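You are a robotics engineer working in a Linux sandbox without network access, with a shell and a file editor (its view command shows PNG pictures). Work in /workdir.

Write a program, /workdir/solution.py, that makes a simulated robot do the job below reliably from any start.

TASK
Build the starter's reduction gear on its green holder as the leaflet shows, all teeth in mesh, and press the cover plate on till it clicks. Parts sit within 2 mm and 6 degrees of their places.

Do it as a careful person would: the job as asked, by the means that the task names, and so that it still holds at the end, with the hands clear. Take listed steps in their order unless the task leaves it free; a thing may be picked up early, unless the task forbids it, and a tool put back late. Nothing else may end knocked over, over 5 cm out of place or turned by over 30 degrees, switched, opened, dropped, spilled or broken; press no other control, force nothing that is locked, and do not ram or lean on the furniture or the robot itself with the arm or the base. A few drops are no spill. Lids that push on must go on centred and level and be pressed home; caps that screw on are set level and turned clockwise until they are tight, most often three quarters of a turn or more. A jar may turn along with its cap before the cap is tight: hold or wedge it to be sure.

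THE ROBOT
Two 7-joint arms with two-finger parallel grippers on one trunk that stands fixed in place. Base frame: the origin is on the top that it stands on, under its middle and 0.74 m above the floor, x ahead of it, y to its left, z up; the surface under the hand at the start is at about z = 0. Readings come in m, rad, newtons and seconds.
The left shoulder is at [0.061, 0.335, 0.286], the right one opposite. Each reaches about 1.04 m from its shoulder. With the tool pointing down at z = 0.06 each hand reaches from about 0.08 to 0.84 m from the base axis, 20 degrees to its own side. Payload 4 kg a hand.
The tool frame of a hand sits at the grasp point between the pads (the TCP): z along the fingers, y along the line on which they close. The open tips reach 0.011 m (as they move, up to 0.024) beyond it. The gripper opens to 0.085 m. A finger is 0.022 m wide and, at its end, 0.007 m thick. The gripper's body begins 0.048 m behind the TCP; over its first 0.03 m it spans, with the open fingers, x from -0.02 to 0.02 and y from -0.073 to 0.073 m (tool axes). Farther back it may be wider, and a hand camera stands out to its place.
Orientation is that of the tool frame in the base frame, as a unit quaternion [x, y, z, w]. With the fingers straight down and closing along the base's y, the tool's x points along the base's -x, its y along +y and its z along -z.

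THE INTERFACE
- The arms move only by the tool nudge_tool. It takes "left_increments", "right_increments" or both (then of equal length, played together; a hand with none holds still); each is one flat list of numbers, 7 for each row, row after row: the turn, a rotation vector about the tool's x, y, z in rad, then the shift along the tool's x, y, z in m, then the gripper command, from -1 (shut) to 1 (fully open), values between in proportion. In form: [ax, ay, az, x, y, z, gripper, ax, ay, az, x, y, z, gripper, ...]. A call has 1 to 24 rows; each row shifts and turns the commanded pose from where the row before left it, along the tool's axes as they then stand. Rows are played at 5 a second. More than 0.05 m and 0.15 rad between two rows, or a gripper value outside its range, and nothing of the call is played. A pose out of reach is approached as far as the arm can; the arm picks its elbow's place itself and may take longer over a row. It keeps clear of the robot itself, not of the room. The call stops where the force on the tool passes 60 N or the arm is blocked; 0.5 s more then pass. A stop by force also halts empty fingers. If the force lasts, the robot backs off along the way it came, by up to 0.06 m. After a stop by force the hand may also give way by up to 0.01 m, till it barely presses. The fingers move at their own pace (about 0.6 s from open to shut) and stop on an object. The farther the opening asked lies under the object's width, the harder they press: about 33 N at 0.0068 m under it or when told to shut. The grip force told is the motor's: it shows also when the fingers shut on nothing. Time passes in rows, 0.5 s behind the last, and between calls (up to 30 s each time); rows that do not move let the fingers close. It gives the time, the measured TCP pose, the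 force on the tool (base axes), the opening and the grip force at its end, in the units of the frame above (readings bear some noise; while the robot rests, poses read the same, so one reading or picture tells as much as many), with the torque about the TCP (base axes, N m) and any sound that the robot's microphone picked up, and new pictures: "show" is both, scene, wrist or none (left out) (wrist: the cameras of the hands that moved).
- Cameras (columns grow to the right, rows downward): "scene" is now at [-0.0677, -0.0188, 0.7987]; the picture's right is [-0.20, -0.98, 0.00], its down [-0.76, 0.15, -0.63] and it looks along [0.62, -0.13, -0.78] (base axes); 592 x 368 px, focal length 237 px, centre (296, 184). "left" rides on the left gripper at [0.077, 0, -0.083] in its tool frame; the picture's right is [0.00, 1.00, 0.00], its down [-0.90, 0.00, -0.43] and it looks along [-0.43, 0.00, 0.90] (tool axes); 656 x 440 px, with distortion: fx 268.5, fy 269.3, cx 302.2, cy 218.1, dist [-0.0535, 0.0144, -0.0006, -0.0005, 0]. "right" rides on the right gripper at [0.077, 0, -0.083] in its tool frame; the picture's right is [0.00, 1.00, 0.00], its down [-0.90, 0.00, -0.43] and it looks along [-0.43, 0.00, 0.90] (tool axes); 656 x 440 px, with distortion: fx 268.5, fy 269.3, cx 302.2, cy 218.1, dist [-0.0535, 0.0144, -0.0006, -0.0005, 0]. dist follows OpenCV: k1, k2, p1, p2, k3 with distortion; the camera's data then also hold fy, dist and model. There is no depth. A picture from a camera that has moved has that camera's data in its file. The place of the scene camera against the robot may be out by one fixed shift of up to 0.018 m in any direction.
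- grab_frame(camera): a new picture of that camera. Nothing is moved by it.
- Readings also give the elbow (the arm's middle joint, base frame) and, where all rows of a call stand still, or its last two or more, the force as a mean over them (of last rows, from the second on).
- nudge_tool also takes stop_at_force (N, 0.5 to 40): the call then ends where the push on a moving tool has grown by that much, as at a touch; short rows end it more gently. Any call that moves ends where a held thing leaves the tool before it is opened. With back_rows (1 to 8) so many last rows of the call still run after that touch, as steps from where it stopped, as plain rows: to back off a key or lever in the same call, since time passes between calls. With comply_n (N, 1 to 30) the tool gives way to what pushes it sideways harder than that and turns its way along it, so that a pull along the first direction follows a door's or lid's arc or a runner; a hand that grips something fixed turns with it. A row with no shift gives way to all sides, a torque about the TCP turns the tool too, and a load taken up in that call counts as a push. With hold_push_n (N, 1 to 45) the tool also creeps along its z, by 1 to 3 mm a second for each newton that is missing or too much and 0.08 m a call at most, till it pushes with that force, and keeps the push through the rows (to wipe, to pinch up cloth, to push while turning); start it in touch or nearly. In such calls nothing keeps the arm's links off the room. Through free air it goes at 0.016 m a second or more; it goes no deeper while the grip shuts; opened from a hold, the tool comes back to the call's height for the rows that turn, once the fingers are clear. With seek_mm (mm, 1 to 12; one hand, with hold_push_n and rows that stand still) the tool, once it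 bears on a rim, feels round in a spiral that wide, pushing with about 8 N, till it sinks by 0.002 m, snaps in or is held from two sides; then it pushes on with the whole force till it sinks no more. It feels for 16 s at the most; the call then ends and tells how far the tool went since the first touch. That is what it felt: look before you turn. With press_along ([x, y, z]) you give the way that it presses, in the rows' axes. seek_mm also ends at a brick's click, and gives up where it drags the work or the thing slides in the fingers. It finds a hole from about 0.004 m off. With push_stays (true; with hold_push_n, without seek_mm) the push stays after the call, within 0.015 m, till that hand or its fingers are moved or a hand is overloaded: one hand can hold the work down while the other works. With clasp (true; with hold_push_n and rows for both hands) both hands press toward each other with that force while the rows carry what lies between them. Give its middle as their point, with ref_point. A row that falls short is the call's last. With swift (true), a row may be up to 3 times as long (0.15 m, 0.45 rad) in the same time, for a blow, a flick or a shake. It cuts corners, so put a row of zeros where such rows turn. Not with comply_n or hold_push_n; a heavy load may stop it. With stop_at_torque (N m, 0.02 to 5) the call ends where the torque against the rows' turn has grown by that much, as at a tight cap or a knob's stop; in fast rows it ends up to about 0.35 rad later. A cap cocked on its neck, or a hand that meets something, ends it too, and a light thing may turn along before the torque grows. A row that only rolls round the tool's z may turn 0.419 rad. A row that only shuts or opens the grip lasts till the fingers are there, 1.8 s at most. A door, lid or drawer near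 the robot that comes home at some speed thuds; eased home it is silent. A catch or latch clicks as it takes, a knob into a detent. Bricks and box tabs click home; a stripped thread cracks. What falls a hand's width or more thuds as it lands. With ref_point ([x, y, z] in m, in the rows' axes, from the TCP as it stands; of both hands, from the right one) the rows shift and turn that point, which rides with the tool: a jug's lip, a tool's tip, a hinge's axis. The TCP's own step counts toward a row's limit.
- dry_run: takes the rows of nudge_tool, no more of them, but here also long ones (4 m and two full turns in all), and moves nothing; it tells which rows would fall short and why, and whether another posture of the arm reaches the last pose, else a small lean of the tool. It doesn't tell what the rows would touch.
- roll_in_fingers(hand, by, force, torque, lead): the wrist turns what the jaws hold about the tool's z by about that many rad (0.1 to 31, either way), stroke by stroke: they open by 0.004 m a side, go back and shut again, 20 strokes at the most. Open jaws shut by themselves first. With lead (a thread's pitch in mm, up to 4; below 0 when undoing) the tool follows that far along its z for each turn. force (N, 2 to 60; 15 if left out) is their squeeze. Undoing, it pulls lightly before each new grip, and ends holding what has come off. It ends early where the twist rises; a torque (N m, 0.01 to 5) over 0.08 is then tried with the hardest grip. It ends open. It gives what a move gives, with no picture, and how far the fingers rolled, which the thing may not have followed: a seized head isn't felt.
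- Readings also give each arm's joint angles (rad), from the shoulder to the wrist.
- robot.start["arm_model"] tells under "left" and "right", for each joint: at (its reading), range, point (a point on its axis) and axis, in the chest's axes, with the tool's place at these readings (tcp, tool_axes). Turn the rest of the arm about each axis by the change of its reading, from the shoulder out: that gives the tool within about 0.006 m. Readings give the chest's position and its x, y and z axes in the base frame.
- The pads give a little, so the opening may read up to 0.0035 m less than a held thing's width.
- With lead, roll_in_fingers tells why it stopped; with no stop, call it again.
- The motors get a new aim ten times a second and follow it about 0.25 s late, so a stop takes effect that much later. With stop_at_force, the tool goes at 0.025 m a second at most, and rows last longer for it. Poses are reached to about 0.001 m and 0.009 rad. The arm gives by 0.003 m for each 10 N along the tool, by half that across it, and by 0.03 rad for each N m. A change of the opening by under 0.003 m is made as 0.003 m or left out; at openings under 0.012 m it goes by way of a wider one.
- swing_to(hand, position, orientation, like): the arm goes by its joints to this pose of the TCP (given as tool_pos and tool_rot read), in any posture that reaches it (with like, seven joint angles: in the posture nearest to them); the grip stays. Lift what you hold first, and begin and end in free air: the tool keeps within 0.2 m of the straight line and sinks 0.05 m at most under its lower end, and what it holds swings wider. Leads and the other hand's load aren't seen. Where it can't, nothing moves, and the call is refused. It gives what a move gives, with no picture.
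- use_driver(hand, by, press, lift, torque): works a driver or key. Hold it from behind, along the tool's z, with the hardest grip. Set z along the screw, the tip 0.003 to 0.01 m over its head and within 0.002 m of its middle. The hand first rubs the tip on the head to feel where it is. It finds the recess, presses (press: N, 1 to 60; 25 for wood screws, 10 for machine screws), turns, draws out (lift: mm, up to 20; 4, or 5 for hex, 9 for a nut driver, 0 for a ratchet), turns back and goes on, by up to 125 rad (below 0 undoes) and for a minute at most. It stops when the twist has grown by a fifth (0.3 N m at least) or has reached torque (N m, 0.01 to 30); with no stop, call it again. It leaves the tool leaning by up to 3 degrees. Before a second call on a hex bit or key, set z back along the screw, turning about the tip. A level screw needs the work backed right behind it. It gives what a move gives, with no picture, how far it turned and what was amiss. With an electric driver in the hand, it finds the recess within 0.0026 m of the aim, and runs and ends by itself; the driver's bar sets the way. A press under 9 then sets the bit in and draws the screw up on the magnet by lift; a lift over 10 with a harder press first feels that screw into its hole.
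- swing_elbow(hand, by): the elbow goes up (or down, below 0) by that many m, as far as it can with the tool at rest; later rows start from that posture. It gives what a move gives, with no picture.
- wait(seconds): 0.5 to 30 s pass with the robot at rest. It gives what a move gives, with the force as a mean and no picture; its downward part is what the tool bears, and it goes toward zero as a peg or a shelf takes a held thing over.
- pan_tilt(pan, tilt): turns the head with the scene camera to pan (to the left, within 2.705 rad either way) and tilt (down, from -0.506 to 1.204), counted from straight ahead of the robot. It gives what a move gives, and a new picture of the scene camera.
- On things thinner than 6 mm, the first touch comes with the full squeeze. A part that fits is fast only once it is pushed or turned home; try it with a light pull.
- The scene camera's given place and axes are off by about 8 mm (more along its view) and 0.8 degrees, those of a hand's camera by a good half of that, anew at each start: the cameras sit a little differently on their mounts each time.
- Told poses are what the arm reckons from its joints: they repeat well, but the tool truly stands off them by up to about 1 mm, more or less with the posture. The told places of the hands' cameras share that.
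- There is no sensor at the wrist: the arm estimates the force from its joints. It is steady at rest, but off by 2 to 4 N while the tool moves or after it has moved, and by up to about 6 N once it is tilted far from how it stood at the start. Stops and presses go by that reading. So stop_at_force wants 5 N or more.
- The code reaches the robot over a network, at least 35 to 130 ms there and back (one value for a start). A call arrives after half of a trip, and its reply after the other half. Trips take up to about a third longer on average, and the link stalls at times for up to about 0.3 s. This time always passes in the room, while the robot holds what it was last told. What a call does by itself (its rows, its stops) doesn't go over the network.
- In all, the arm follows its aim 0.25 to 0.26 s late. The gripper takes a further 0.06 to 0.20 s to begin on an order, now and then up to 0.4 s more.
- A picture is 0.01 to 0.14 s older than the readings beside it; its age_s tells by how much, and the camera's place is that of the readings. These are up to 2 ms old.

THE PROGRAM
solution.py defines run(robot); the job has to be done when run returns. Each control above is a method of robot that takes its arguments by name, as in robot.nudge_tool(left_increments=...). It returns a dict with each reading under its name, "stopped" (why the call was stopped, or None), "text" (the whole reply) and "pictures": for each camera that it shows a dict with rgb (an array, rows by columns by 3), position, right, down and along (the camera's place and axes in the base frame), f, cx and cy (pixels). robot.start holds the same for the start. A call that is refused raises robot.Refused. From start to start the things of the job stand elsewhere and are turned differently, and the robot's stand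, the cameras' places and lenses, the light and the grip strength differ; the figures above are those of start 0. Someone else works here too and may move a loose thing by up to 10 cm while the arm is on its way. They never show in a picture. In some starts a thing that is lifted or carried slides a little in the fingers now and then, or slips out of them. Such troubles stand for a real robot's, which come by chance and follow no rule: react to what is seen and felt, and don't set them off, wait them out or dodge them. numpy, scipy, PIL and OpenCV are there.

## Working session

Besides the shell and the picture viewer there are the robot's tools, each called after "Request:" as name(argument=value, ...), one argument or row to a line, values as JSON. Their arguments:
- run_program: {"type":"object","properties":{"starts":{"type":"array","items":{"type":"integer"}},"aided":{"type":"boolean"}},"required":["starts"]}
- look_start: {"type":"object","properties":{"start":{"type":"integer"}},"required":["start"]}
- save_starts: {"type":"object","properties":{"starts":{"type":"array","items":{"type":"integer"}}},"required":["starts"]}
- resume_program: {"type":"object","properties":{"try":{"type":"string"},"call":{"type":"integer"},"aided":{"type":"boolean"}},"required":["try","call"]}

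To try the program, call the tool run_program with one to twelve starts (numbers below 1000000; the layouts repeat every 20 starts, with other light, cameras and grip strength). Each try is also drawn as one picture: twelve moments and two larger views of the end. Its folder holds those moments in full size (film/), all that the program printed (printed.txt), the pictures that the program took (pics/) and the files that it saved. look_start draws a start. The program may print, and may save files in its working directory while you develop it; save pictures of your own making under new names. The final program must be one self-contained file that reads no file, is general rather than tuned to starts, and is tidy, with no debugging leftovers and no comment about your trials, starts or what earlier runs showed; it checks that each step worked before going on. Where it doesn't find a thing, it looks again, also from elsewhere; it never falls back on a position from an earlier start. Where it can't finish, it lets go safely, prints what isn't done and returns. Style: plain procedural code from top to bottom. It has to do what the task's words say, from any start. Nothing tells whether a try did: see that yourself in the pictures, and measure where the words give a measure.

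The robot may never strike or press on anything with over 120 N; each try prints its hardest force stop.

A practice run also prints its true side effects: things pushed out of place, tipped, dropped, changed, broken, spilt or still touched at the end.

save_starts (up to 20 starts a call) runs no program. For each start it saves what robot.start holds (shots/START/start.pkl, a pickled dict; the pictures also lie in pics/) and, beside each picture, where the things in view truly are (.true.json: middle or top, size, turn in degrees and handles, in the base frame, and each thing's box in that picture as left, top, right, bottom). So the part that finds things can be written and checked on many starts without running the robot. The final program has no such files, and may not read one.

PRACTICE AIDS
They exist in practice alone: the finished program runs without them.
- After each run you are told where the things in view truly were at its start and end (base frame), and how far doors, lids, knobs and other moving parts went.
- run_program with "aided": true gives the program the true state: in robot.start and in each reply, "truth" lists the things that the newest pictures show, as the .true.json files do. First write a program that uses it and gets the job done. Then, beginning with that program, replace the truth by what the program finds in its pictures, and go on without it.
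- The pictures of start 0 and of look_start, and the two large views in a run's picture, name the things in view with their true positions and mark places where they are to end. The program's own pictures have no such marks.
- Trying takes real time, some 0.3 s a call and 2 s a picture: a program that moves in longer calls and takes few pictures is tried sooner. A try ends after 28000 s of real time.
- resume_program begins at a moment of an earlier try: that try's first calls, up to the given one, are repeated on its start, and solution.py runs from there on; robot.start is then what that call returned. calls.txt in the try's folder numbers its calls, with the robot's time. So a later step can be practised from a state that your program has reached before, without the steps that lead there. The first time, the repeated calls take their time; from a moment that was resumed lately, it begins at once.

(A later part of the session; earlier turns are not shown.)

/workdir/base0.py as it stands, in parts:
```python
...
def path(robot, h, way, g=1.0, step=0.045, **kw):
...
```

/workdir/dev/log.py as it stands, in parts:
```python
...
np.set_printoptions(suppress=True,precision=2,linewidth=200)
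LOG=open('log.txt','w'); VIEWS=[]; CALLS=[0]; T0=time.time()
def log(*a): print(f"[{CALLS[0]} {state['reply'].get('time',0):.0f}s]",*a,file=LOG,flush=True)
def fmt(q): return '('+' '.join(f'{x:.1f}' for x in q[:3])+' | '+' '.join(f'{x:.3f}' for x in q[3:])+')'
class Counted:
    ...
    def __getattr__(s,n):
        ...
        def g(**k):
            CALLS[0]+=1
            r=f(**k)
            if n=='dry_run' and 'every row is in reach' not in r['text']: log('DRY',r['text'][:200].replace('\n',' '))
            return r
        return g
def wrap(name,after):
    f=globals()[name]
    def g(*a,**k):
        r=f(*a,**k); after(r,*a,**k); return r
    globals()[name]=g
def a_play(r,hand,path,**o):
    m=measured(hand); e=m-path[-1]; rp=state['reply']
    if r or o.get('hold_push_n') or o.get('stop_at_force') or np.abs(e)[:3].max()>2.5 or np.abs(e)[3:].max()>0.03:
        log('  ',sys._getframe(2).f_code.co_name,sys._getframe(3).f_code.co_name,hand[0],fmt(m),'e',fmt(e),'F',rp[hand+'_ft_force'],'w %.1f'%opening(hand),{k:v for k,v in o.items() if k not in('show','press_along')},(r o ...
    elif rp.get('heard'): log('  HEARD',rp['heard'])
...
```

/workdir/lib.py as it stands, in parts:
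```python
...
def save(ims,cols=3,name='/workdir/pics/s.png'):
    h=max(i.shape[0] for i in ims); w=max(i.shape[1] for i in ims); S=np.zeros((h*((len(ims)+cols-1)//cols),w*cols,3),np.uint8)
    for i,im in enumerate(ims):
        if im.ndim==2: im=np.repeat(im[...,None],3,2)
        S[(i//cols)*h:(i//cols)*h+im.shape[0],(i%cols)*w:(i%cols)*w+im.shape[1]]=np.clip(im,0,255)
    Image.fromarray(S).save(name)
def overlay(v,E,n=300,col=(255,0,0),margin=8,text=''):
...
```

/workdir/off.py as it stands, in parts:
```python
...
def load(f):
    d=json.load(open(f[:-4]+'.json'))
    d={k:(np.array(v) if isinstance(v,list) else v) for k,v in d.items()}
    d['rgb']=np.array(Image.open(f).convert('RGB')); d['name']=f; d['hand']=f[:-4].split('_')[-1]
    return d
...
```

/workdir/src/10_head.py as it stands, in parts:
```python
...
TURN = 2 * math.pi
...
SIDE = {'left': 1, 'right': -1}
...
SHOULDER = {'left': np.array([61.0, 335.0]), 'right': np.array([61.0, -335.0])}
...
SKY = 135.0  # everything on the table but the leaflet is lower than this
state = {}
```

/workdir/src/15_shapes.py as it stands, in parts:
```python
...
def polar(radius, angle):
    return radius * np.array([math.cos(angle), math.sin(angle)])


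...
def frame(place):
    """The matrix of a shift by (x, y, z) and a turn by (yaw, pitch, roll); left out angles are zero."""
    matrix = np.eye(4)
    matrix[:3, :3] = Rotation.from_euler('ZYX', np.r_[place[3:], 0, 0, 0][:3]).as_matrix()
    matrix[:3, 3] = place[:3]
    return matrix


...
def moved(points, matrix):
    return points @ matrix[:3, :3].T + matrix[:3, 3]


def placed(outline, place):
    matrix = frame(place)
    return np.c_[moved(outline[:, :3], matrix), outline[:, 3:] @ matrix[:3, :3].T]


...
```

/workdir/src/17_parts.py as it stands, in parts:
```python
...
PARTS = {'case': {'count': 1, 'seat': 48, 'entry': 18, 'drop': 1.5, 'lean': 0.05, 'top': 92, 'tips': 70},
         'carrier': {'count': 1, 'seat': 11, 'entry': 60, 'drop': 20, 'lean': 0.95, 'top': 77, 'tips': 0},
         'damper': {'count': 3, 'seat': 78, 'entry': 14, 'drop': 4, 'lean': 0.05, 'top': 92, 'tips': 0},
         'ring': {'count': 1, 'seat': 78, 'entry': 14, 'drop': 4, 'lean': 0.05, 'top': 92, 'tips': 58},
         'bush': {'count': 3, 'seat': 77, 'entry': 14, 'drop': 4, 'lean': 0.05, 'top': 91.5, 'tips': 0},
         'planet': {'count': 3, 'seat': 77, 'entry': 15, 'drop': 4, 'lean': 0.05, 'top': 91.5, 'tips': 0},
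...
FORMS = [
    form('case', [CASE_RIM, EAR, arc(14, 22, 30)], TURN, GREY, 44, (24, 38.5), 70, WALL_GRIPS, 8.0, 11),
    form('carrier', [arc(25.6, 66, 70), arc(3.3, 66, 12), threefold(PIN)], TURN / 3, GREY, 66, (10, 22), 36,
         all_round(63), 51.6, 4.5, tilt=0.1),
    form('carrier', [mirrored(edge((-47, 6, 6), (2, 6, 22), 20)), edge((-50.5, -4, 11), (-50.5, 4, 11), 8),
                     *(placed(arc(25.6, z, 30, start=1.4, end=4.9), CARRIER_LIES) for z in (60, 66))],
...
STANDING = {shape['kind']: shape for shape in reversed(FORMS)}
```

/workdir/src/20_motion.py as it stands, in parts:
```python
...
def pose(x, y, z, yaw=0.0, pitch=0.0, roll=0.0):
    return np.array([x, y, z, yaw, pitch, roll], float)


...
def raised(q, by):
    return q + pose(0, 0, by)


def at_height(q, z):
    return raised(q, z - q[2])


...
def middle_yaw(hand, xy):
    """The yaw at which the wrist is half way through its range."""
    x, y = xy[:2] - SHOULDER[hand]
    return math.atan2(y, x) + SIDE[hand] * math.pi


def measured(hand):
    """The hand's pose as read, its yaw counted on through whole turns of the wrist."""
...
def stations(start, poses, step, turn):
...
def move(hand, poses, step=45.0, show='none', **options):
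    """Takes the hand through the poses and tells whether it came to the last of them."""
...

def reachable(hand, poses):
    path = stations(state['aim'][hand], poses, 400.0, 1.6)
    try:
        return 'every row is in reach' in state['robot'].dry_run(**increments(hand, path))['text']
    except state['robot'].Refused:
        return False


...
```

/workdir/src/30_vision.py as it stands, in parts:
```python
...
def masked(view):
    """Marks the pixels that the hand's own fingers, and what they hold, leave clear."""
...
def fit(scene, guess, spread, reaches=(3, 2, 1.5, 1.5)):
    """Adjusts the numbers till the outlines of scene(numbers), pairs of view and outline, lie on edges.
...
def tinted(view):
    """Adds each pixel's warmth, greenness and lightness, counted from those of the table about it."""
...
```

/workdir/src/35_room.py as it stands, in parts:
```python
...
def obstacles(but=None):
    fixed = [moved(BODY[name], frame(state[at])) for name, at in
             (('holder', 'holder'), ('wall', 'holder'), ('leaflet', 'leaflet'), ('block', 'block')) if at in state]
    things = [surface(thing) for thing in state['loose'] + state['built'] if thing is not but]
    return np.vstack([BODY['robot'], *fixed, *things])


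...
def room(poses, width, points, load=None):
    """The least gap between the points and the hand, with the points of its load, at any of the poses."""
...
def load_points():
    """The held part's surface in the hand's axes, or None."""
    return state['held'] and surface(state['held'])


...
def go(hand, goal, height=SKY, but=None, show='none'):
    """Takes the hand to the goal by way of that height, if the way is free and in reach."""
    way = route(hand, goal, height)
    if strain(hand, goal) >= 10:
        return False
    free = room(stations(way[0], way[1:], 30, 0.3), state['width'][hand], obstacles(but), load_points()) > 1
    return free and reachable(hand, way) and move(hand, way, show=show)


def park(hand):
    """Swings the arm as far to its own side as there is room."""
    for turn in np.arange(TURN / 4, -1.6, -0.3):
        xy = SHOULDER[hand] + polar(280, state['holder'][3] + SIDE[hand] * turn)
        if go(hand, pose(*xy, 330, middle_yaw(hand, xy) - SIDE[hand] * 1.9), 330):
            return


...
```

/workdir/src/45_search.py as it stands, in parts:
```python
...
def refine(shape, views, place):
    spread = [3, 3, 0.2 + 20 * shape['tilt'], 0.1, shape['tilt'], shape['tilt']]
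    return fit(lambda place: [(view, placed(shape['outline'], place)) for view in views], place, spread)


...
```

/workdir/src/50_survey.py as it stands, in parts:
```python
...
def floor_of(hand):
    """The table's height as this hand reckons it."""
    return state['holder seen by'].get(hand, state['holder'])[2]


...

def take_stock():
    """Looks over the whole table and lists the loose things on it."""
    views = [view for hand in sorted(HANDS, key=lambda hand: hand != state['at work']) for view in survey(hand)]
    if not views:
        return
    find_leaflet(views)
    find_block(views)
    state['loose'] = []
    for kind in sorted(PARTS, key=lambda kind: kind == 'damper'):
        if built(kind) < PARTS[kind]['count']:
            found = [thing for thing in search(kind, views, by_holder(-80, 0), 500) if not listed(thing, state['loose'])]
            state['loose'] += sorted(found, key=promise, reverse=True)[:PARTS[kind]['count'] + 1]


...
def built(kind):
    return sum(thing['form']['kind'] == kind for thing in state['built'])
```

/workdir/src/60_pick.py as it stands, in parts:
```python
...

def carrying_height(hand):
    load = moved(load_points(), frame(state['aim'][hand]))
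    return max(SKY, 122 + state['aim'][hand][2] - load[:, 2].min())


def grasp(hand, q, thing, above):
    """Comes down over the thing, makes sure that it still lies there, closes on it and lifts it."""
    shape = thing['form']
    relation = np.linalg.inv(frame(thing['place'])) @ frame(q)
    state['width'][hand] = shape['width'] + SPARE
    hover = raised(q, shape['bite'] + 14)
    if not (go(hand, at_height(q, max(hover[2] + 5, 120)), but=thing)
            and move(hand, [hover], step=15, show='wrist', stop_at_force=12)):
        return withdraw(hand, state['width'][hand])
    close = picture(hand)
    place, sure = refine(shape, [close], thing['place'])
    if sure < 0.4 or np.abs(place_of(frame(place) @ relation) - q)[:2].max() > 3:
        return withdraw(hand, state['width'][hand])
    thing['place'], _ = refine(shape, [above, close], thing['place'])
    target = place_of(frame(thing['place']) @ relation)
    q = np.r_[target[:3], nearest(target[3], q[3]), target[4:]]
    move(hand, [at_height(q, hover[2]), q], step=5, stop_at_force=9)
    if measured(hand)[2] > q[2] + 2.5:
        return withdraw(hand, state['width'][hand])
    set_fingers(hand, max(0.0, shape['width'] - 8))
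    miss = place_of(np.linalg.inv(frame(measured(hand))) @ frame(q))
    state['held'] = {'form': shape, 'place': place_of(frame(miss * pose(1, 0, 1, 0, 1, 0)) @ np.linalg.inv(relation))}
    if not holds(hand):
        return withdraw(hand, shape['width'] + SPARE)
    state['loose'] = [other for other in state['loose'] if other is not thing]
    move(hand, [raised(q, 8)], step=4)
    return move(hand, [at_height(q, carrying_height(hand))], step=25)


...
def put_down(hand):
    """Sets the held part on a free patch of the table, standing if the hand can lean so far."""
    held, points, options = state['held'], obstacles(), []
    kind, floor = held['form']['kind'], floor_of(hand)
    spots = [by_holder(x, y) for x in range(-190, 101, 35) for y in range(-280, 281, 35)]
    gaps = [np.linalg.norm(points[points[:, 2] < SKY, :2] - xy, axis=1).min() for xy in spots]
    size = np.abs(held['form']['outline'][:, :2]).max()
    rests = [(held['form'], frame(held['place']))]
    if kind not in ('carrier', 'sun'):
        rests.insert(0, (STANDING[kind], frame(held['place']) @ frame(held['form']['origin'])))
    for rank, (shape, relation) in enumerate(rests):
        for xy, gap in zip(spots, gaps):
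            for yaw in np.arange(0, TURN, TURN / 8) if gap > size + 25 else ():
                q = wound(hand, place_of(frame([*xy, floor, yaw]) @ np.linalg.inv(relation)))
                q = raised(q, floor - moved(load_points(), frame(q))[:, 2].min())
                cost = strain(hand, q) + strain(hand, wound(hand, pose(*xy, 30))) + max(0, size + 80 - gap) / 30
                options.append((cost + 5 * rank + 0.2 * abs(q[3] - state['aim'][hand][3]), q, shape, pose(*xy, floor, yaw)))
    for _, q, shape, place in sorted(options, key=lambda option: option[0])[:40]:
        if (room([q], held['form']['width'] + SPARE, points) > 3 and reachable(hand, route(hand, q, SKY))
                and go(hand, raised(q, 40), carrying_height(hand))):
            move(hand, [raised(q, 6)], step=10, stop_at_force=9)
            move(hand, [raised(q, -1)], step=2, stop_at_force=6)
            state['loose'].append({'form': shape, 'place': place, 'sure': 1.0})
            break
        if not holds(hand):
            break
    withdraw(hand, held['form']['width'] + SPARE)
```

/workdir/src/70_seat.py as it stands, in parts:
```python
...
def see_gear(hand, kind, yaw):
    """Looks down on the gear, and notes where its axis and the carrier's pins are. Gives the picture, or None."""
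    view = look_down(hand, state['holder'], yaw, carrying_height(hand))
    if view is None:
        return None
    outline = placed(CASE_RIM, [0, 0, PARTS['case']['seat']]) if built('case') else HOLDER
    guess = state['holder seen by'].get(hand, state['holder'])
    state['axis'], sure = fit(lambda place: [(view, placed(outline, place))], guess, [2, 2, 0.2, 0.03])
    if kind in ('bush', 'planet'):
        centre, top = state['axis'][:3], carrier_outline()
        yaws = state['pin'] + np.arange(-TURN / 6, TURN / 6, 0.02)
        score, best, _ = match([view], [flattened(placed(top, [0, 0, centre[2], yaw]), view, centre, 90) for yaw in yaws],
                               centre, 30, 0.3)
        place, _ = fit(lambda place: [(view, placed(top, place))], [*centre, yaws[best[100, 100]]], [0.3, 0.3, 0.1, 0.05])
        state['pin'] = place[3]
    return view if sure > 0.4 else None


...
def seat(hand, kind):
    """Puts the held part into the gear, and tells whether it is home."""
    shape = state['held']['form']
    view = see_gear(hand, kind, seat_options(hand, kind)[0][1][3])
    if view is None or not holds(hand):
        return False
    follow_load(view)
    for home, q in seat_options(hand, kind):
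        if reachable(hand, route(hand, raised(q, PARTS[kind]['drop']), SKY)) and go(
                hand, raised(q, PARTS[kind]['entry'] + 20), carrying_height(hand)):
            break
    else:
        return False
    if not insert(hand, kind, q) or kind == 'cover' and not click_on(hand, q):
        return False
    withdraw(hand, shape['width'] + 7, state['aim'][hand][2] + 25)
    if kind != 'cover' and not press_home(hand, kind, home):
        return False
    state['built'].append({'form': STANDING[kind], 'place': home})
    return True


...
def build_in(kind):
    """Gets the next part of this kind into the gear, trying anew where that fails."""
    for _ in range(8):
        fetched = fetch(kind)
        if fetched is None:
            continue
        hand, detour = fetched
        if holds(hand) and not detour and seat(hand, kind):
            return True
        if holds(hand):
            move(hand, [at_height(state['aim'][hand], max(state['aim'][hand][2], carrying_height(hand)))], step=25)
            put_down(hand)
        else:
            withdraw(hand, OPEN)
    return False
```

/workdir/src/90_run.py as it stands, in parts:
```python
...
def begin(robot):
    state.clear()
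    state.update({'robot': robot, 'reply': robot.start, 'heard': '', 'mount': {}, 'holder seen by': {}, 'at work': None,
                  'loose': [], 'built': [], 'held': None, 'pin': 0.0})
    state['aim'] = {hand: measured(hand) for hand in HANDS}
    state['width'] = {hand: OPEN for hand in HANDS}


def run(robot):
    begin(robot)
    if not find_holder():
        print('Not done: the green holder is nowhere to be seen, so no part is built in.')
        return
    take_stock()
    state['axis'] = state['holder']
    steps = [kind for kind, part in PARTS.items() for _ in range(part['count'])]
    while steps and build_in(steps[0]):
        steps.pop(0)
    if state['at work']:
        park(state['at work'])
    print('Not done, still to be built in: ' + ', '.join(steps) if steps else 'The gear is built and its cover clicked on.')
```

```bash
cd /workdir && python3 - <<'E'
s=open('dev/log.py').read()
s=s.replace("""def a_play(r,hand,path,**o):
    m=measured(hand); e=m-path[-1]; rp=state['reply']
""","""JL=open('joints.txt','w')
def a_play(r,hand,path,**o):
    m=measured(hand); e=m-path[-1]; rp=state['reply']
    print(CALLS[0],hand[0],sys._getframe(3).f_code.co_name,fmt(m),np.array(rp[hand+'_joint angles']),np.array(rp[hand+'_elbow']),file=JL,flush=True)
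""")
s=s.replace("""            if n=='dry_run' and 'every row is in reach' not in r['text']: log('DRY',r['text'][:200].replace('\\n',' '))""",
"""            if n=='dry_run' and 'every row is in reach' not in r['text']:
                t=r['text'].replace('\\n',' '); t=t[t.find('(row')+1:][:40]
                if t!=LAST[0]: log('DRY',r['text'][:170].replace('\\n',' '))
                LAST[0]=t""")
s=s.replace("CALLS=[0];","CALLS=[0]; LAST=[''];")
open('dev/log.py','w').write(s)
open('dev/stop.py','w').write('''
_put=put_down
def put_down(hand):
    raise SystemExit
''')
E
cat build.sh; ./build.sh log stop
```

```text
#!/bin/bash
cd /workdir
cat src/[0-9]*.py > solution.py
for f in "$@"; do cat dev/$f.py >> solution.py; done
python -c "import ast;ast.parse(open('solution.py').read())" && wc -l solution.py
1210 solution.py
```

Request:
run_program(
  starts=[0],
  aided=true,
)

```text
start 0: the program ran to its end; ended at 182 s after 109 calls; force stops 0; side effects: gear carrier is still touched; picture: runs/023_start0/film.png
truly, at the start (base frame, m): gear case middle [0.328, 0.108, 0.022], turned -125.0 degrees; planet carrier middle [0.504, 0.296, 0.04], turned 7.0 degrees; ring gear middle [0.463, 0.056, 0.007], turned -96.0 degrees; sun gear middle [0.463, 0.144, 0.08], turned -95.0 degrees; planet bush middle [0.37, -0.158, 0.006], turned -1.0 degrees; planet gear middle [0.467, -0.048, 0.006], turned 75.0 degrees; planet bush middle [0.322, -0.183, 0.006], turned -165.0 degrees; planet gear middle [0.243, -0.255, 0.006], turned -161.0 degrees; gear damper middle [0.26, -0.311, 0.007], turned 170.0 degrees; planet gear middle [0.406, -0.19, 0.006], turned 170.0 degrees; cover plate middle [0.462, -0.367, 0.007], turned -30.0 degrees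; wooden shaft block middle [0.466, 0.184, 0.032], turned -95.0 degrees; gear leaflet middle [0.625, -0.002, 0.133], turned -91.0 degrees; end cover middle [0.462, 0.435, 0.024], turned -100.0 degrees; blue regulator middle [0.352, 0.421, 0.01], turned -102.0 degrees
truly, at the end (base frame, m): gear case middle [0.364, -0.04, 0.07], turned -90.0 degrees; planet carrier middle [0.331, 0.034, 0.164], turned -18.0 degrees; ring gear middle [0.463, 0.056, 0.007], turned -96.0 degrees; sun gear middle [0.463, 0.144, 0.08], turned -95.0 degrees; gear damper middle [0.201, 0.079, 0.007], turned -158.0 degrees; planet gear middle [0.467, -0.048, 0.006], turned 75.0 degrees; gear damper middle [0.227, -0.09, 0.007], turned -13.0 degrees; planet gear middle [0.243, -0.255, 0.006], turned -161.0 degrees; planet bush middle [0.193, -0.181, 0.006], turned -75.0 degrees; cover plate middle [0.462, -0.367, 0.007], turned -30.0 degrees; wooden shaft block middle [0.466, 0.184, 0.032], turned -95.0 degrees; gear leaflet middle [0.625, -0.002, 0.133], turned -91.0 degrees; terminal cap middle [0.257, 0.4, 0.008], turned -90.0 degrees; blue regulator middle [0.352, 0.421, 0.01], turned -102.0 degrees; terminal bush middle [0.297, 0.44, 0.012], turned -90.0 degrees
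```

```bash
cd /workdir && cat runs/023_start0/joints.txt | cut -c1-170
```

```text
2 r go (102.8 -619.7 330.2 | -2.580 0.000 0.000) [-2.26 -0.02 -0.8   1.8  -0.02  1.36  2.03] [ 0.06 -0.32  0.71]
3 r go (60.8 -615.4 329.9 | -2.810 0.002 0.002) [-2.32 -0.05 -0.7   1.82 -0.03  1.36  1.96] [ 0.07 -0.31  0.71]
5 l go (404.8 -43.5 264.3 | -0.056 0.004 -0.000) [ 0.55  0.56 -0.47  1.3   0.25  1.34  2.18] [0.25 0.22 0.65]
7 l go (416.5 10.7 140.1 | 0.736 -0.001 0.004) [ 0.56  0.59 -0.26  1.64  0.18  0.94  1.52] [0.26 0.21 0.64]
9 l go (372.1 65.6 264.6 | 1.443 0.001 -0.004) [ 0.62  0.28 -0.11  1.67  0.03  1.19  0.96] [0.16 0.27 0.69]
11 l go (348.0 -27.0 139.7 | 2.239 -0.001 -0.002) [ 0.91  0.54  0.03  1.72 -0.02  0.89  0.03] [0.2  0.16 0.65]
13 l go (312.5 -35.8 265.1 | 3.038 -0.004 0.004) [ 1.13  0.36  0.25  1.56 -0.1   1.23 -0.77] [0.13 0.2  0.68]
15 l go (300.3 -89.6 140.1 | 3.844 0.001 -0.002) [ 1.29  0.6   0.38  1.64 -0.26  0.96 -1.53] [0.13 0.1  0.63]
17 l go (340.4 -145.8 265.8 | 4.538 0.001 -0.002) [ 1.32  0.65  0.57  1.15 -0.34  1.44 -2.2 ] [0.13 0.08 0.62]
19 l go (190.4 90.1 265.0 | 2.599 0.004 -0.001) [ 1.32 -0.04  0.24  2.04  0.01  1.14 -0.54] [0.06 0.34 0.71]
21 l go (339.8 330.1 264.5 | 2.700 -0.002 0.000) [ 0.77 -0.04  0.76  2.04  0.03  1.14  0.41] [0.05 0.34 0.71]
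23 l go (397.3 316.8 264.8 | 1.574 -0.004 0.001) [ 0.76  0.14  0.83  1.89 -0.11  1.16  1.67] [0.11 0.29 0.7 ]
25 l go (61.4 614.5 329.6 | 2.810 0.004 -0.003) [-0.03 -0.35  1.18  1.87  0.32  1.42  1.46] [-0.08  0.34  0.68]
27 r go (432.1 -120.5 270.3 | -0.283 -0.002 0.000) [-0.24  0.62 -1.26  1.57  0.6   1.39  1.78] [ 0.29 -0.4   0.63]
28 r go (404.4 -42.8 264.9 | -0.060 0.004 0.002) [-0.02  0.69 -1.27  1.51  0.65  1.43  1.8 ] [ 0.32 -0.34  0.61]
30 r go (407.6 -98.7 139.9 | -0.856 -0.001 -0.002) [-0.04  0.67 -0.96  1.83  0.65  0.99  1.09] [ 0.32 -0.35  0.62]
32 r go (358.4 -146.7 264.4 | -1.559 -0.000 0.003) [-0.26  0.28 -1.01  1.82  0.26  1.18  0.75] [ 0.17 -0.37  0.69]
34 r go (345.7 -52.4 139.5 | -2.360 0.001 -0.002) [ 0.37  0.49 -0.55  1.91  0.34  0.84 -0.32] [ 0.24 -0.27  0.66]
36 r go (310.7 -39.1 265.3 | -3.154 0.004 -0.000) [ 0.51  0.26 -0.44  1.73  0.12  1.18 -0.99] [ 0.15 -0.28  0.69]
38 r go (304.1 15.7 140.0 | -3.956 0.001 0.002) [ 0.8   0.48 -0.22  1.83  0.14  0.84 -1.9 ] [ 0.2  -0.19  0.66]
40 r go (352.1 66.8 265.0 | -4.664 -0.000 0.003) [ 0.89  0.47 -0.07  1.38  0.03  1.29 -2.48] [ 0.18 -0.18  0.66]
42 r go (190.4 -89.9 265.3 | -2.605 -0.001 0.004) [ 0.64 -0.02 -0.42  2.02 -0.01  1.14 -0.52] [ 0.06 -0.34  0.71]
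44 r go (340.4 -329.8 265.0 | -2.694 -0.004 0.001) [ 0.12 -0.01  0.12  2.02  0.01  1.14  0.44] [ 0.06 -0.34  0.71]
46 r go (399.5 -395.3 265.1 | -1.564 0.001 -0.004) [-0.05  0.14  0.17  1.85 -0.03  1.16  1.8 ] [ 0.12 -0.34  0.7 ]
49 r go (374.0 57.1 135.2 | -0.836 0.005 0.002) [ 0.75  0.63 -0.22  1.57  0.15  0.95  1.29] [ 0.24 -0.17  0.63]
52 r go (294.0 87.7 120.1 | -0.832 -0.005 -0.002) [ 0.93  0.62 -0.2   1.66  0.15  0.88  1.12] [ 0.21 -0.14  0.63]
53 r grasp (294.5 87.7 83.4 | -0.832 -0.000 0.004) [ 0.93  0.68 -0.19  1.7   0.17  0.78  1.1 ] [ 0.22 -0.12  0.61]
54 r grasp (293.6 88.0 58.2 | -0.832 0.001 0.002) [ 0.94  0.72 -0.19  1.72  0.19  0.72  1.09] [ 0.23 -0.11  0.6 ]
55 r grasp (293.7 88.0 58.4 | -0.832 0.001 0.002) [ 0.94  0.72 -0.19  1.72  0.19  0.72  1.09] [ 0.23 -0.11  0.6 ]
56 r grasp (294.6 88.6 65.4 | -0.830 0.000 0.000) [ 0.93  0.71 -0.19  1.71  0.18  0.74  1.09] [ 0.23 -0.11  0.61]
57 r grasp (293.7 88.0 180.8 | -0.830 -0.001 -0.002) [ 0.92  0.53 -0.21  1.58  0.13  1.04  1.14] [ 0.19 -0.16  0.65]
59 r go (432.3 -56.2 180.4 | -0.224 -0.006 0.001) [ 0.39  0.52 -0.36  1.64  0.21  1.02  2.09] [ 0.25 -0.26  0.65]
62 r go (348.2 -75.7 145.5 | -0.222 0.002 -0.002) [ 0.43  0.43 -0.39  1.94  0.22  0.82  1.98] [ 0.22 -0.26  0.67]
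63 r insert (348.3 -75.9 129.4 | -0.222 0.004 -0.004) [ 0.46  0.45 -0.35  1.97  0.22  0.77  1.98] [ 0.23 -0.25  0.66]
64 r trim (348.9 -76.0 128.4 | -0.214 0.004 0.004) [ 0.45  0.45 -0.36  1.97  0.22  0.76  2.  ] [ 0.23 -0.26  0.67]
65 r insert (348.7 -75.7 107.5 | -0.214 -0.004 0.000) [ 0.47  0.49 -0.34  2.    0.25  0.69  1.96] [ 0.24 -0.24  0.66]
66 r withdraw (348.8 -75.7 107.6 | -0.216 -0.004 0.000) [ 0.47  0.49 -0.34  2.    0.25  0.69  1.96] [ 0.24 -0.24  0.66]
67 r withdraw (349.0 -76.3 132.4 | -0.216 -0.004 0.000) [ 0.45  0.44 -0.36  1.97  0.23  0.77  1.98] [ 0.22 -0.26  0.67]
68 r press_home (357.5 -39.1 132.5 | -0.214 0.002 0.004) [ 0.51  0.5  -0.36  1.86  0.23  0.81  1.93] [ 0.24 -0.24  0.66]
69 r press_home (357.5 -39.4 120.1 | -0.214 0.002 0.004) [ 0.52  0.52 -0.36  1.88  0.25  0.78  1.92] [ 0.24 -0.23  0.65]
70 r press_home (357.6 -38.7 108.9 | -0.224 0.002 -0.004) [ 0.53  0.55 -0.35  1.89  0.26  0.76  1.9 ] [ 0.25 -0.23  0.65]
71 r withdraw (357.7 -38.5 108.9 | -0.224 -0.000 -0.004) [ 0.53  0.55 -0.35  1.88  0.26  0.76  1.9 ] [ 0.25 -0.23  0.65]
72 r withdraw (357.8 -38.3 134.9 | -0.224 -0.000 -0.004) [ 0.51  0.5  -0.37  1.85  0.24  0.83  1.92] [ 0.24 -0.24  0.66]
74 r go (235.9 -590.8 328.0 | -2.158 0.005 -0.002) [-0.63  0.01  0.36  1.78 -0.01  1.35  1.98] [ 0.06 -0.34  0.71]
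75 r go (63.3 -616.1 328.6 | -2.804 0.000 -0.002) [-0.88 -0.08  0.63  1.85  0.05  1.36  1.84] [ 0.04 -0.31  0.71]
78 l go (451.2 349.2 135.8 | 2.371 -0.003 -0.001) [ 2.37 -0.6   2.17  1.97  0.64  0.91  0.23] [0.24 0.48 0.64]
81 l go (505.0 295.2 120.7 | 2.379 -0.026 0.006) [ 2.62 -0.73  2.25  1.78  0.67  1.    0.11] [0.31 0.45 0.6 ]
82 l grasp (504.1 295.5 96.8 | 2.379 -0.026 0.006) [ 2.63 -0.76  2.28  1.81  0.72  0.95  0.08] [0.32 0.46 0.59]
83 l grasp (504.4 295.5 77.9 | 2.385 -0.022 0.004) [ 2.65 -0.79  2.3   1.83  0.75  0.9   0.04] [0.33 0.46 0.58]
84 l grasp (504.5 295.6 78.1 | 2.385 -0.022 0.004) [ 2.65 -0.79  2.3   1.83  0.76  0.9   0.04] [0.33 0.46 0.58]
85 l grasp (504.4 295.6 86.0 | 2.385 -0.022 0.004) [ 2.65 -0.78  2.3   1.82  0.73  0.92  0.06] [0.32 0.45 0.59]
86 l grasp (504.4 295.7 202.6 | 2.385 -0.022 0.004) [ 2.55 -0.62  2.14  1.67  0.56  1.19  0.2 ] [0.27 0.45 0.63]
90 l go (330.8 34.3 202.1 | 1.949 0.010 0.000) [ 3.06 -0.76  1.69  1.85  0.79  1.28 -0.41] [0.35 0.34 0.6 ]
109 l build_in (330.9 34.3 202.1 | 1.949 0.009 -0.001) [ 3.06 -0.76  1.69  1.85  0.79  1.28 -0.41] [0.35 0.34 0.6 ]
```

```bash
cd /workdir && cat >> lib.py <<'E'
def run_dir(r): return sorted(glob.glob(f'/workdir/runs/{r}*'))[-1]
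def load_views(r,pick=None):
    V=pickle.load(open(run_dir(r)+'/views.pkl','rb'))
    return V
def full(v):
    v=dict(v); v['rgb']=cv2.imdecode(v['png'],1)
    v['tones']=cv2.GaussianBlur(16*np.sqrt(v['rgb'].astype(np.float32)+8),(0,0),0.6)
    state['held']=v['held'] and {'form':FORMS[v['held'][0]],'place':v['held'][1]}
    return tinted(masked(v))
def load_state(r,n=None):
    f=sorted(glob.glob(run_dir(r)+'/state*.pkl'))
    f=f[0] if n is None else [x for x in f if int(x[-8:-4])<=n][-1]
    d=pickle.load(open(f,'rb')); un=lambda t:dict(t,form=FORMS[t['form']])
    state.update(d); state.update(loose=[un(t) for t in d['loose']],built=[un(t) for t in d['built']],held=d['held'] and un(d['held']))
def truths(v):
    t=v.get('truth') or []
    if isinstance(t,dict): t=[x for l in t.values() for x in (l['things'] if isinstance(l,dict) else l)]
    return t
def fmt(q): return '('+' '.join(f'{x:.1f}' for x in q[:3])+' | '+' '.join(f'{x:.3f}' for x in q[3:])+')'
E
cat > t5.py <<'E'
from lib import *
V=load_views('022'); load_state('022')
print([(v['n'],v['who'][1] if v['who'][0]=='look' else v['who'][0]) for v in V][20:34])
ims=[]
for n in (79,83,93):
    v=full([v for v in V if v['n']==n][0])
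    print([t for t in truths(v) if 'carrier' in t['name']][:1])
    sh=STANDING['carrier']
    if n==93:
        E=placed(placed(sh['outline'],v['held'][1]),v['tool']); ims.append(overlay(v,E,400,margin=30)); continue
    p,s=fit(lambda p:[(v,placed(sh['outline'],p))],pose(504,296,-0.6,1.68),[3,3,.2,.1,0,0]); print(fmt(p),s)
    ims.append(overlay(v,placed(sh['outline'],p),400))
save(ims)
E
python t5.py
```

```text
[(44, 'survey'), (46, 'survey'), (49, 'look_down'), (53, 'grasp'), (59, 'look_down'), (79, 'look_down'), (83, 'grasp'), (93, 'look_down'), (128, 'look_down'), (132, 'grasp'), (138, 'look_down'), (173, 'look_down'), (177, 'grasp'), (183, 'look_down')]
[{'name': 'planet carrier', 'centre': [0.504, 0.296, 0.04], 'size': [0.052, 0.052, 0.08], 'yaw': 7.0, 'tilt': 0, 'foot_top_z': [0.0, 0.08]}]
(504.1 295.8 -0.6 | 1.651 0.000 0.000) 0.780516944876516
[{'name': 'planet carrier', 'centre': [0.504, 0.296, 0.04], 'size': [0.052, 0.052, 0.08], 'yaw': 7.0, 'tilt': 0, 'foot_top_z': [0.0, 0.08]}]
(504.5 295.6 -0.5 | 1.691 0.000 0.000) 0.6964963804611292
[{'name': 'planet carrier', 'centre': [0.374, 0.036, 0.162], 'size': [0.052, 0.052, 0.08], 'yaw': -53.0, 'tilt': 2, 'foot_top_z': [0.121, 0.203]}]
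```

View /workdir/pics/s.png

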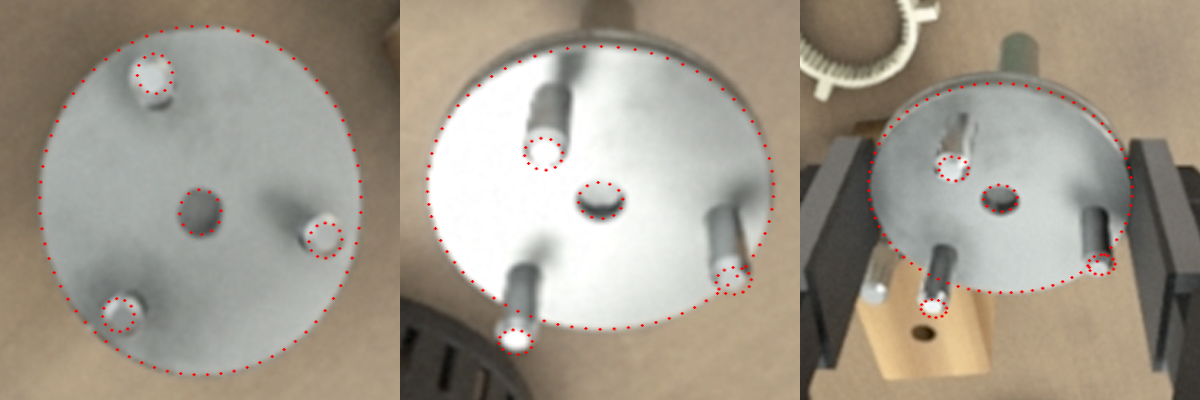

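```bash
cd /workdir && python3 - <<'E'
def sub(f,a,b):
    s=open(f).read(); assert s.count(a)==1,(f,a,s.count(a)); open(f,'w').write(s.replace(a,b))
sub('src/35_room.py','''    free = room(stations(way[0], way[1:], 30, 0.3), state['width'][hand], obstacles(but), load_points()) > 1
    return free and reachable(hand, way) and move(hand, way, show=show)
''','''    if room(stations(way[0], way[1:], 30, 0.3), state['width'][hand], obstacles(but), load_points()) < 1:
        return False
    lift_elbow(hand)
    return reachable(hand, way) and move(hand, way, show=show)
''')
sub('src/35_room.py','''    for turn in np.arange(TURN / 4, -1.6, -0.3):
        xy = SHOULDER[hand] + polar(280, state['holder'][3] + SIDE[hand] * turn)
        if go(hand, pose(*xy, 330, middle_yaw(hand, xy) - SIDE[hand] * 1.9), 330):
            return
''','''    for turn in np.arange(1.3, -1.6, -0.3):
        for radius, z in ((390, 210), (330, 210), (280, 330)):
            xy = SHOULDER[hand] + polar(radius, state['holder'][3] + SIDE[hand] * turn)
            if go(hand, pose(*xy, z, middle_yaw(hand, xy) - SIDE[hand] * 1.2), z):
                return
''')
sub('src/20_motion.py','''def reachable(hand, poses):''','''def lift_elbow(hand):
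    """Brings the elbow back to the top of its swing, from which it drifts as the hand moves about."""
    shoulder, twist = state['reply'][hand + '_joint angles'][1:3]
    if abs(twist) > 0.45 and shoulder > 0.15 and state['aim'][hand][2] > SKY - 10:
        state['reply'] = state['robot'].swing_elbow(hand=hand, by=0.2)


def reachable(hand, poses):''')
sub('src/45_search.py','''    spread = [3, 3, 0.2 + 20 * shape['tilt'], 0.1, shape['tilt'], shape['tilt']]
    return fit(lambda place: [(view, placed(shape['outline'], place)) for view in views], place, spread)
''','''    """The form's place, fitted to the views, and how well it fits. It counts as upright unless it clearly leans."""
    def scene(place):
        return [(view, placed(shape['outline'], place)) for view in views]

    if shape['tilt']:
        place, sure = fit(scene, place, [3, 3, 1, 0.1, shape['tilt'], shape['tilt']])
        if np.hypot(*place[4:]) > 0.08:
            return place, sure
        top = moved(np.array([0, 0, shape['level']]), frame(place))
        place = pose(*top[:2], floor_of(views[0]['camera']), place[3])
    return fit(scene, place, [3, 3, 0.2, 0.1, 0, 0])
''')
sub('dev/log.py','''            r=f(**k)
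''','''            r=f(**k)
            if n=='swing_elbow': print(CALLS[0],'ELBOW',k['hand'],np.array(state['reply'][k['hand']+'_joint angles']),np.array(r[k['hand']+'_joint angles']),1000*(np.array(r[k['hand']+'_tool_pos'])-state['reply'][k['hand']+'_tool_pos']),r['stopped'],r['time']-state['reply']['time'],file=JL,flush=True)
''')
E
./build.sh log
```

```text
1226 solution.py
```

Request:
run_program(
  starts=[0],
  aided=true,
)

```text
start 0: the program ran to its end; ended at 489 s after 399 calls; force stops 0; side effects: none; picture: runs/024_start0/film.png
truly, at the start (base frame, m): gear case middle [0.328, 0.108, 0.022], turned -125.0 degrees; planet carrier middle [0.504, 0.296, 0.04], turned 7.0 degrees; ring gear middle [0.463, 0.056, 0.007], turned -96.0 degrees; sun gear middle [0.463, 0.144, 0.08], turned -95.0 degrees; planet bush middle [0.37, -0.158, 0.006], turned -1.0 degrees; planet gear middle [0.467, -0.048, 0.006], turned 75.0 degrees; planet bush middle [0.322, -0.183, 0.006], turned -165.0 degrees; planet gear middle [0.243, -0.255, 0.006], turned -161.0 degrees; gear damper middle [0.26, -0.311, 0.007], turned 170.0 degrees; planet gear middle [0.406, -0.19, 0.006], turned 170.0 degrees; cover plate middle [0.462, -0.367, 0.007], turned -30.0 degrees; wooden shaft block middle [0.466, 0.184, 0.032], turned -95.0 degrees; gear leaflet middle [0.625, -0.002, 0.133], turned -91.0 degrees; end cover middle [0.462, 0.435, 0.024], turned -100.0 degrees; blue regulator middle [0.352, 0.421, 0.01], turned -102.0 degrees
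truly, at the end (base frame, m): gear case middle [0.364, -0.04, 0.07], turned -90.0 degrees; planet carrier middle [0.166, -0.005, 0.04], turned -2.0 degrees; ring gear middle [0.463, 0.056, 0.007], turned -96.0 degrees; sun gear middle [0.463, 0.144, 0.08], turned -95.0 degrees; gear damper middle [0.201, 0.079, 0.007], turned -158.0 degrees; planet bush middle [0.37, -0.158, 0.006], turned -1.0 degrees; planet gear middle [0.467, -0.048, 0.006], turned 75.0 degrees; gear damper middle [0.227, -0.09, 0.007], turned -13.0 degrees; planet bush middle [0.322, -0.183, 0.006], turned -165.0 degrees; planet gear middle [0.243, -0.255, 0.006], turned -161.0 degrees; gear damper middle [0.26, -0.311, 0.007], turned 170.0 degrees; planet gear middle [0.406, -0.19, 0.006], turned 170.0 degrees; cover plate middle [0.462, -0.367, 0.007], turned -30.0 degrees; bearing sleeve middle [0.277, 0.625, 0.005], turned -90.0 degrees; large bearing middle [0.347, 0.625, 0.006], turned -90.0 degrees; small bearing middle [0.352, 0.56, 0.004], turned -90.0 degrees
Not done, still to be built in: carrier, damper, damper, damper, ring, bush, bush, bush, planet, planet, planet, sun, cover
```

```bash
cd /workdir && cat runs/024_start0/log.txt | cut -c1-230 | sed -n 18,62p; grep ELBOW runs/024_start0/joints.txt | head -5
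```

```text
[78 160s] BUILT case True real 193
[82 168s]  choose carrier ('left', '(504.0 295.5 78.9 | 3.463 0.000 0.000)', 0)
[85 173s]  revisit carrier (504.0 295.5 -0.4 | 1.717 0.000 0.000) -> ('carrier', '(504.6 296.2 -0.6 | 1.654 0.000 0.000)', np.float64(0.83))
[86 173s]  choose carrier ('left', '(504.6 296.2 78.7 | 3.748 0.000 0.000)', 0)
[90 195s]    move grasp l (504.0 296.4 96.9 | 3.745 -0.003 -0.003) e (-0.6 0.2 -0.3 | -0.003 -0.003 -0.003) F [-1.8, 1.2, 3.4] w 63.4 {'stop_at_force': 12}  
[90 195s]   refine 1 (0.3 0.1 0.8 | 0.033 0.000 0.000) 0.8
[90 195s]   refine 2 (0.0 -0.0 0.3 | 0.004 0.000 0.000) 0.77
[91 197s]    move grasp l (504.2 295.4 78.4 | 3.753 0.003 0.003) e (-0.4 -0.7 -0.6 | 0.001 0.003 0.003) F [0.0, 0.2, 0.4] w 63.4 {'stop_at_force': 9}  
[94 201s]  grasp True w 51.8 (-0.4 0.0 -78.9 | -2.094 0.002 0.003)
[97 206s]  gear True (357.0 -39.8 -0.4 | 0.000) pin 0.000
[97 206s]   inhand (1.6 -0.4 -1.3 | -0.017 0.000 0.011) 0.67
[120 212s]    move put_down l (166.8 -4.4 83.8 | 3.662 0.004 0.001) e (0.1 0.4 -0.6 | -0.004 0.000 0.001) F [-1.0, 0.6, -0.2] w 51.8 {'stop_at_force': 9}  
[121 214s]    move put_down l (167.1 -5.4 78.4 | 3.662 0.004 0.001) e (0.4 -0.6 1.0 | -0.004 0.000 0.001) F [0.7, 1.5, 1.5] w 51.8 {'stop_at_force': 6} row 5 (left hand): the force on the tool changed by as much as was asked; the 
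[123 216s]  PUT DOWN
[124 216s]  choose carrier ('left', '(167.3 -4.5 78.8 | 3.665 0.000 0.000)', 0)
[126 219s]  revisit carrier (167.3 -4.5 -0.5 | 1.571 0.000 0.000) -> ('carrier', '(167.6 -4.7 -0.6 | 1.562 0.000 0.000)', np.float64(0.77))
[127 219s]  choose carrier ('left', '(167.6 -4.7 78.7 | 3.657 0.000 0.000)', 0)
[130 234s]    move grasp l (167.7 -5.1 97.2 | 3.662 -0.001 0.002) e (0.1 -0.4 0.0 | 0.005 -0.001 0.002) F [0.4, 0.8, 1.4] w 63.4 {'stop_at_force': 12}  
[130 234s]   refine 1 (0.4 0.2 0.5 | 0.060 0.000 0.000) 0.74
[130 234s]   refine 2 (0.0 0.0 0.2 | 0.004 0.000 0.000) 0.73
[131 236s]    move grasp l (167.5 -4.9 78.9 | 3.662 -0.001 0.002) e (-0.1 -0.2 0.1 | 0.000 -0.001 0.002) F [0.5, 1.3, 1.2] w 63.4 {'stop_at_force': 9}  
[134 240s]  grasp True w 51.8 (-0.3 0.0 -79.3 | -2.094 -0.000 -0.000)
[136 242s]  gear True (357.3 -39.7 -0.3 | 0.001) pin 0.000
[136 242s]   inhand (1.2 -1.1 -0.0 | -0.032 -0.007 0.025) 0.7
[159 249s]    move put_down l (166.9 -4.8 84.7 | 3.666 0.001 -0.002) e (-0.2 -0.2 -0.1 | 0.000 0.001 -0.002) F [0.6, -1.5, 1.0] w 51.8 {'stop_at_force': 9}  
[160 250s]    move put_down l (167.1 -5.0 78.7 | 3.666 0.001 -0.002) e (-0.0 -0.4 0.9 | 0.000 0.001 -0.002) F [1.8, 0.1, 4.5] w 51.8 {'stop_at_force': 6}  
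[162 253s]  PUT DOWN
[163 253s]  choose carrier ('left', '(167.3 -4.5 78.8 | 3.665 0.000 0.000)', 0)
[165 256s]  revisit carrier (167.3 -4.5 -0.5 | 1.571 0.000 0.000) -> ('carrier', '(166.9 -5.0 -0.6 | 1.562 0.000 0.000)', np.float64(0.78))
[166 256s]  choose carrier ('left', '(166.9 -5.0 78.7 | 3.657 0.000 0.000)', 0)
[169 272s]    move grasp l (167.1 -5.1 96.8 | 3.655 -0.003 0.003) e (0.2 -0.1 -0.4 | -0.001 -0.003 0.003) F [-0.4, 0.2, 1.5] w 63.4 {'stop_at_force': 12}  
[169 272s]   refine 1 (0.4 0.1 0.4 | 0.060 0.000 0.000) 0.75
[169 272s]   refine 2 (0.0 0.0 -0.0 | 0.004 0.000 0.000) 0.73
[170 274s]    move grasp l (166.5 -5.3 78.6 | 3.662 0.000 0.000) e (-0.5 -0.3 -0.1 | 0.001 0.000 0.000) F [1.5, 0.2, 0.7] w 63.4 {'stop_at_force': 9}  
[173 279s]  grasp True w 51.8 (-0.6 -0.0 -79.3 | -2.094 0.000 0.000)
[175 281s]  gear True (357.1 -39.6 -0.5 | 0.000) pin 0.000
[175 281s]   inhand (0.2 -1.0 0.3 | 0.054 -0.011 0.017) 0.72
[198 288s]    move put_down l (167.2 -4.6 84.8 | 3.667 -0.001 -0.002) e (0.3 0.1 -0.0 | 0.002 -0.001 -0.002) F [0.3, 1.3, -0.4] w 51.8 {'stop_at_force': 9}  
[199 289s]    move put_down l (167.4 -5.0 78.6 | 3.667 -0.002 -0.001) e (0.5 -0.3 0.8 | 0.002 -0.002 -0.001) F [1.2, -0.9, 2.9] w 51.8 {'stop_at_force': 6}  
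[201 292s]  PUT DOWN
[202 292s]  choose carrier ('left', '(167.3 -4.5 78.8 | 3.665 0.000 0.000)', 0)
[204 294s]  revisit carrier (167.3 -4.5 -0.5 | 1.571 0.000 0.000) -> ('carrier', '(167.3 -5.1 -0.9 | 1.564 0.000 0.000)', np.float64(0.8))
[205 294s]  choose carrier ('left', '(167.3 -5.1 78.4 | 3.659 0.000 0.000)', 0)
[208 312s]    move grasp l (167.1 -4.9 97.1 | 3.659 0.000 0.000) e (-0.2 0.2 0.2 | 0.001 0.000 0.000) F [0.8, 1.6, 0.8] w 63.4 {'stop_at_force': 12}  
[208 312s]   refine 1 (0.2 0.3 0.8 | 0.018 0.000 0.000) 0.73
1 ELBOW right [-0.71  0.56 -1.36  1.54  0.55  1.48  2.48] [-0.28  0.28 -0.52  1.55  0.14  1.34  2.89] [-0.1  0.2 -0.3] None 6.4
7 ELBOW left [ 0.55  0.56 -0.47  1.31  0.25  1.34  2.18] [ 0.67  0.53 -0.27  1.31  0.14  1.32  2.27] [0.1 0.2 0.2] None 1.4000000000000021
18 ELBOW left [ 1.41  0.63  0.57  1.64 -0.39  0.99 -1.41] [ 1.35  0.61  0.47  1.64 -0.32  0.97 -1.47] [ 0.1 -0.1  0.3] None 1.0999999999999979
21 ELBOW left [ 1.36  0.67  0.66  1.14 -0.39  1.46 -2.16] [ 1.31  0.65  0.55  1.14 -0.33  1.44 -2.21] [0.  0.1 0.2] None 10.700000000000003
33 ELBOW right [ 0.25  0.45 -0.67  1.52  0.29  1.27  2.12] [ 0.37  0.41 -0.48  1.52  0.2   1.25  2.2 ] [ 0.7 -1.3 -0.2] None 1.2999999999999972
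```

```bash
cd /workdir && cat > sub.py <<'E'
def sub(f,a,b,n=1):
    import glob
    f=glob.glob('/workdir/src/'+f+'*')[0] if '/' not in f else '/workdir/'+f
    s=open(f).read(); assert s.count(a)==n,(f,a,s.count(a)); open(f,'w').write(s.replace(a,b))
E
python3 - <<'E'
from sub import sub
sub('20','abs(twist) > 0.45','abs(twist) > 0.7')
sub('60','''def carrying_height(hand):
    load = moved(load_points(), frame(state['aim'][hand]))
    return max(SKY, 122 + state['aim'][hand][2] - load[:, 2].min())
''','''def aloft(q):
    """The pose, at the height at which the held part passes over the gear."""
    return at_height(q, max(SKY, 122 + q[2] - moved(load_points(), frame(q))[:, 2].min()))
''')
sub('60',"return move(hand, [at_height(q, carrying_height(hand))], step=25)","move(hand, [aloft(q)], step=25)")
sub('60',"go(hand, raised(q, 40), carrying_height(hand))","go(hand, raised(q, 40), aloft(q)[2])")
sub('70',"yaw, carrying_height(hand))","yaw, aloft(state['aim'][hand])[2])")
sub('70','''and go(
                hand, raised(q, PARTS[kind]['entry'] + 20), carrying_height(hand)):''','''and go(hand, aloft(q)):''')
sub('70',"move(hand, [at_height(state['aim'][hand], max(state['aim'][hand][2], carrying_height(hand)))], step=25)","move(hand, [aloft(state['aim'][hand])], step=25)")
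open('dev/resume.py','w').write('''
def _resume(robot):
    import glob
    d=pickle.load(open(open('/workdir/resume.txt').read().strip(),'rb')); un=lambda t:dict(t,form=FORMS[t['form']])
    begin(robot); CALLS[0]=d['calls']
    state.update(d); state.update(loose=[un(t) for t in d['loose']],built=[un(t) for t in d['built']],held=d['held'] and un(d['held']))
    state.setdefault('axis',state['holder'])
    finish()
_run=_resume
''')
sub('90','''    take_stock()
    state['axis'] = state['holder']
    steps = [kind for kind, part in PARTS.items() for _ in range(part['count'])]
    while steps and build_in(steps[0]):
        steps.pop(0)
    if state['at work']:
        park(state['at work'])
    print('Not done, still to be built in: ' + ', '.join(steps) if steps else 'The gear is built and its cover clicked on.')
''','''    take_stock()
    state['axis'] = state['holder']
    finish()
''')
sub('90','''def run(robot):''','''def missing():
    return [kind for kind, part in PARTS.items() for _ in range(part['count'] - built(kind))]


def finish():
    while missing() and build_in(missing()[0]):
        pass
    if state['at work']:
        park(state['at work'])
    print('Not done, still to be built in: ' + ', '.join(missing()) if missing() else 'The gear is built and its cover clicked on.')


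def run(robot):''')
E
cat > rs.sh <<'E'
#!/bin/bash
# rs.sh RUN CALL [hooks]: build for resuming
ls /workdir/runs/$1*/state$(printf %04d $2).pkl > /workdir/resume.txt && cat /workdir/resume.txt && shift 2 && /workdir/build.sh log resume "$@"
E
chmod +x rs.sh; ./rs.sh 024 78 stop
```

```text
/workdir/runs/024_start0/state0078.pkl
1245 solution.py
```

Request:
resume_program(
  try="024_start0",
  call=78,
  aided=true,
)

```text
start 0: the program ran to its end; ended at 672 s after 353 calls; force stops 0; side effects: none; picture: runs/025_start0/film.png
truly, at the start (base frame, m): gear case middle [0.328, 0.108, 0.022], turned -125.0 degrees; planet carrier middle [0.504, 0.296, 0.04], turned 7.0 degrees; ring gear middle [0.463, 0.056, 0.007], turned -96.0 degrees; sun gear middle [0.463, 0.144, 0.08], turned -95.0 degrees; planet bush middle [0.37, -0.158, 0.006], turned -1.0 degrees; planet gear middle [0.467, -0.048, 0.006], turned 75.0 degrees; planet bush middle [0.322, -0.183, 0.006], turned -165.0 degrees; planet gear middle [0.243, -0.255, 0.006], turned -161.0 degrees; gear damper middle [0.26, -0.311, 0.007], turned 170.0 degrees; planet gear middle [0.406, -0.19, 0.006], turned 170.0 degrees; cover plate middle [0.462, -0.367, 0.007], turned -30.0 degrees; wooden shaft block middle [0.466, 0.184, 0.032], turned -95.0 degrees; gear leaflet middle [0.625, -0.002, 0.133], turned -91.0 degrees; end cover middle [0.462, 0.435, 0.024], turned -100.0 degrees; blue regulator middle [0.352, 0.421, 0.01], turned -102.0 degrees
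truly, at the end (base frame, m): gear case middle [0.364, -0.04, 0.07], turned -90.0 degrees; planet carrier middle [0.357, -0.04, 0.051], turned 13.0 degrees; ring gear middle [0.352, -0.04, 0.085], turned -91.0 degrees; sun gear middle [0.357, -0.041, 0.094], turned -95.0 degrees; gear damper middle [0.378, -0.078, 0.085], turned 120.0 degrees; planet bush middle [0.375, -0.046, 0.083], turned 5.0 degrees; planet gear middle [0.352, -0.022, 0.083], turned 70.0 degrees; gear damper middle [0.314, -0.04, 0.085], turned 0.0 degrees; planet bush middle [0.352, -0.022, 0.083], turned -160.0 degrees; planet gear middle [0.343, -0.053, 0.083], turned -160.0 degrees; gear damper middle [0.379, -0.003, 0.085], turned -120.0 degrees; planet bush middle [0.343, -0.053, 0.083], turned -66.0 degrees; planet gear middle [0.375, -0.046, 0.083], turned -177.0 degrees; cover plate middle [0.357, -0.04, 0.099], turned -18.0 degrees; bearing sleeve middle [0.277, 0.625, 0.005], turned -90.0 degrees; large bearing middle [0.347, 0.625, 0.006], turned -90.0 degrees
The gear is built and its cover clicked on.
```

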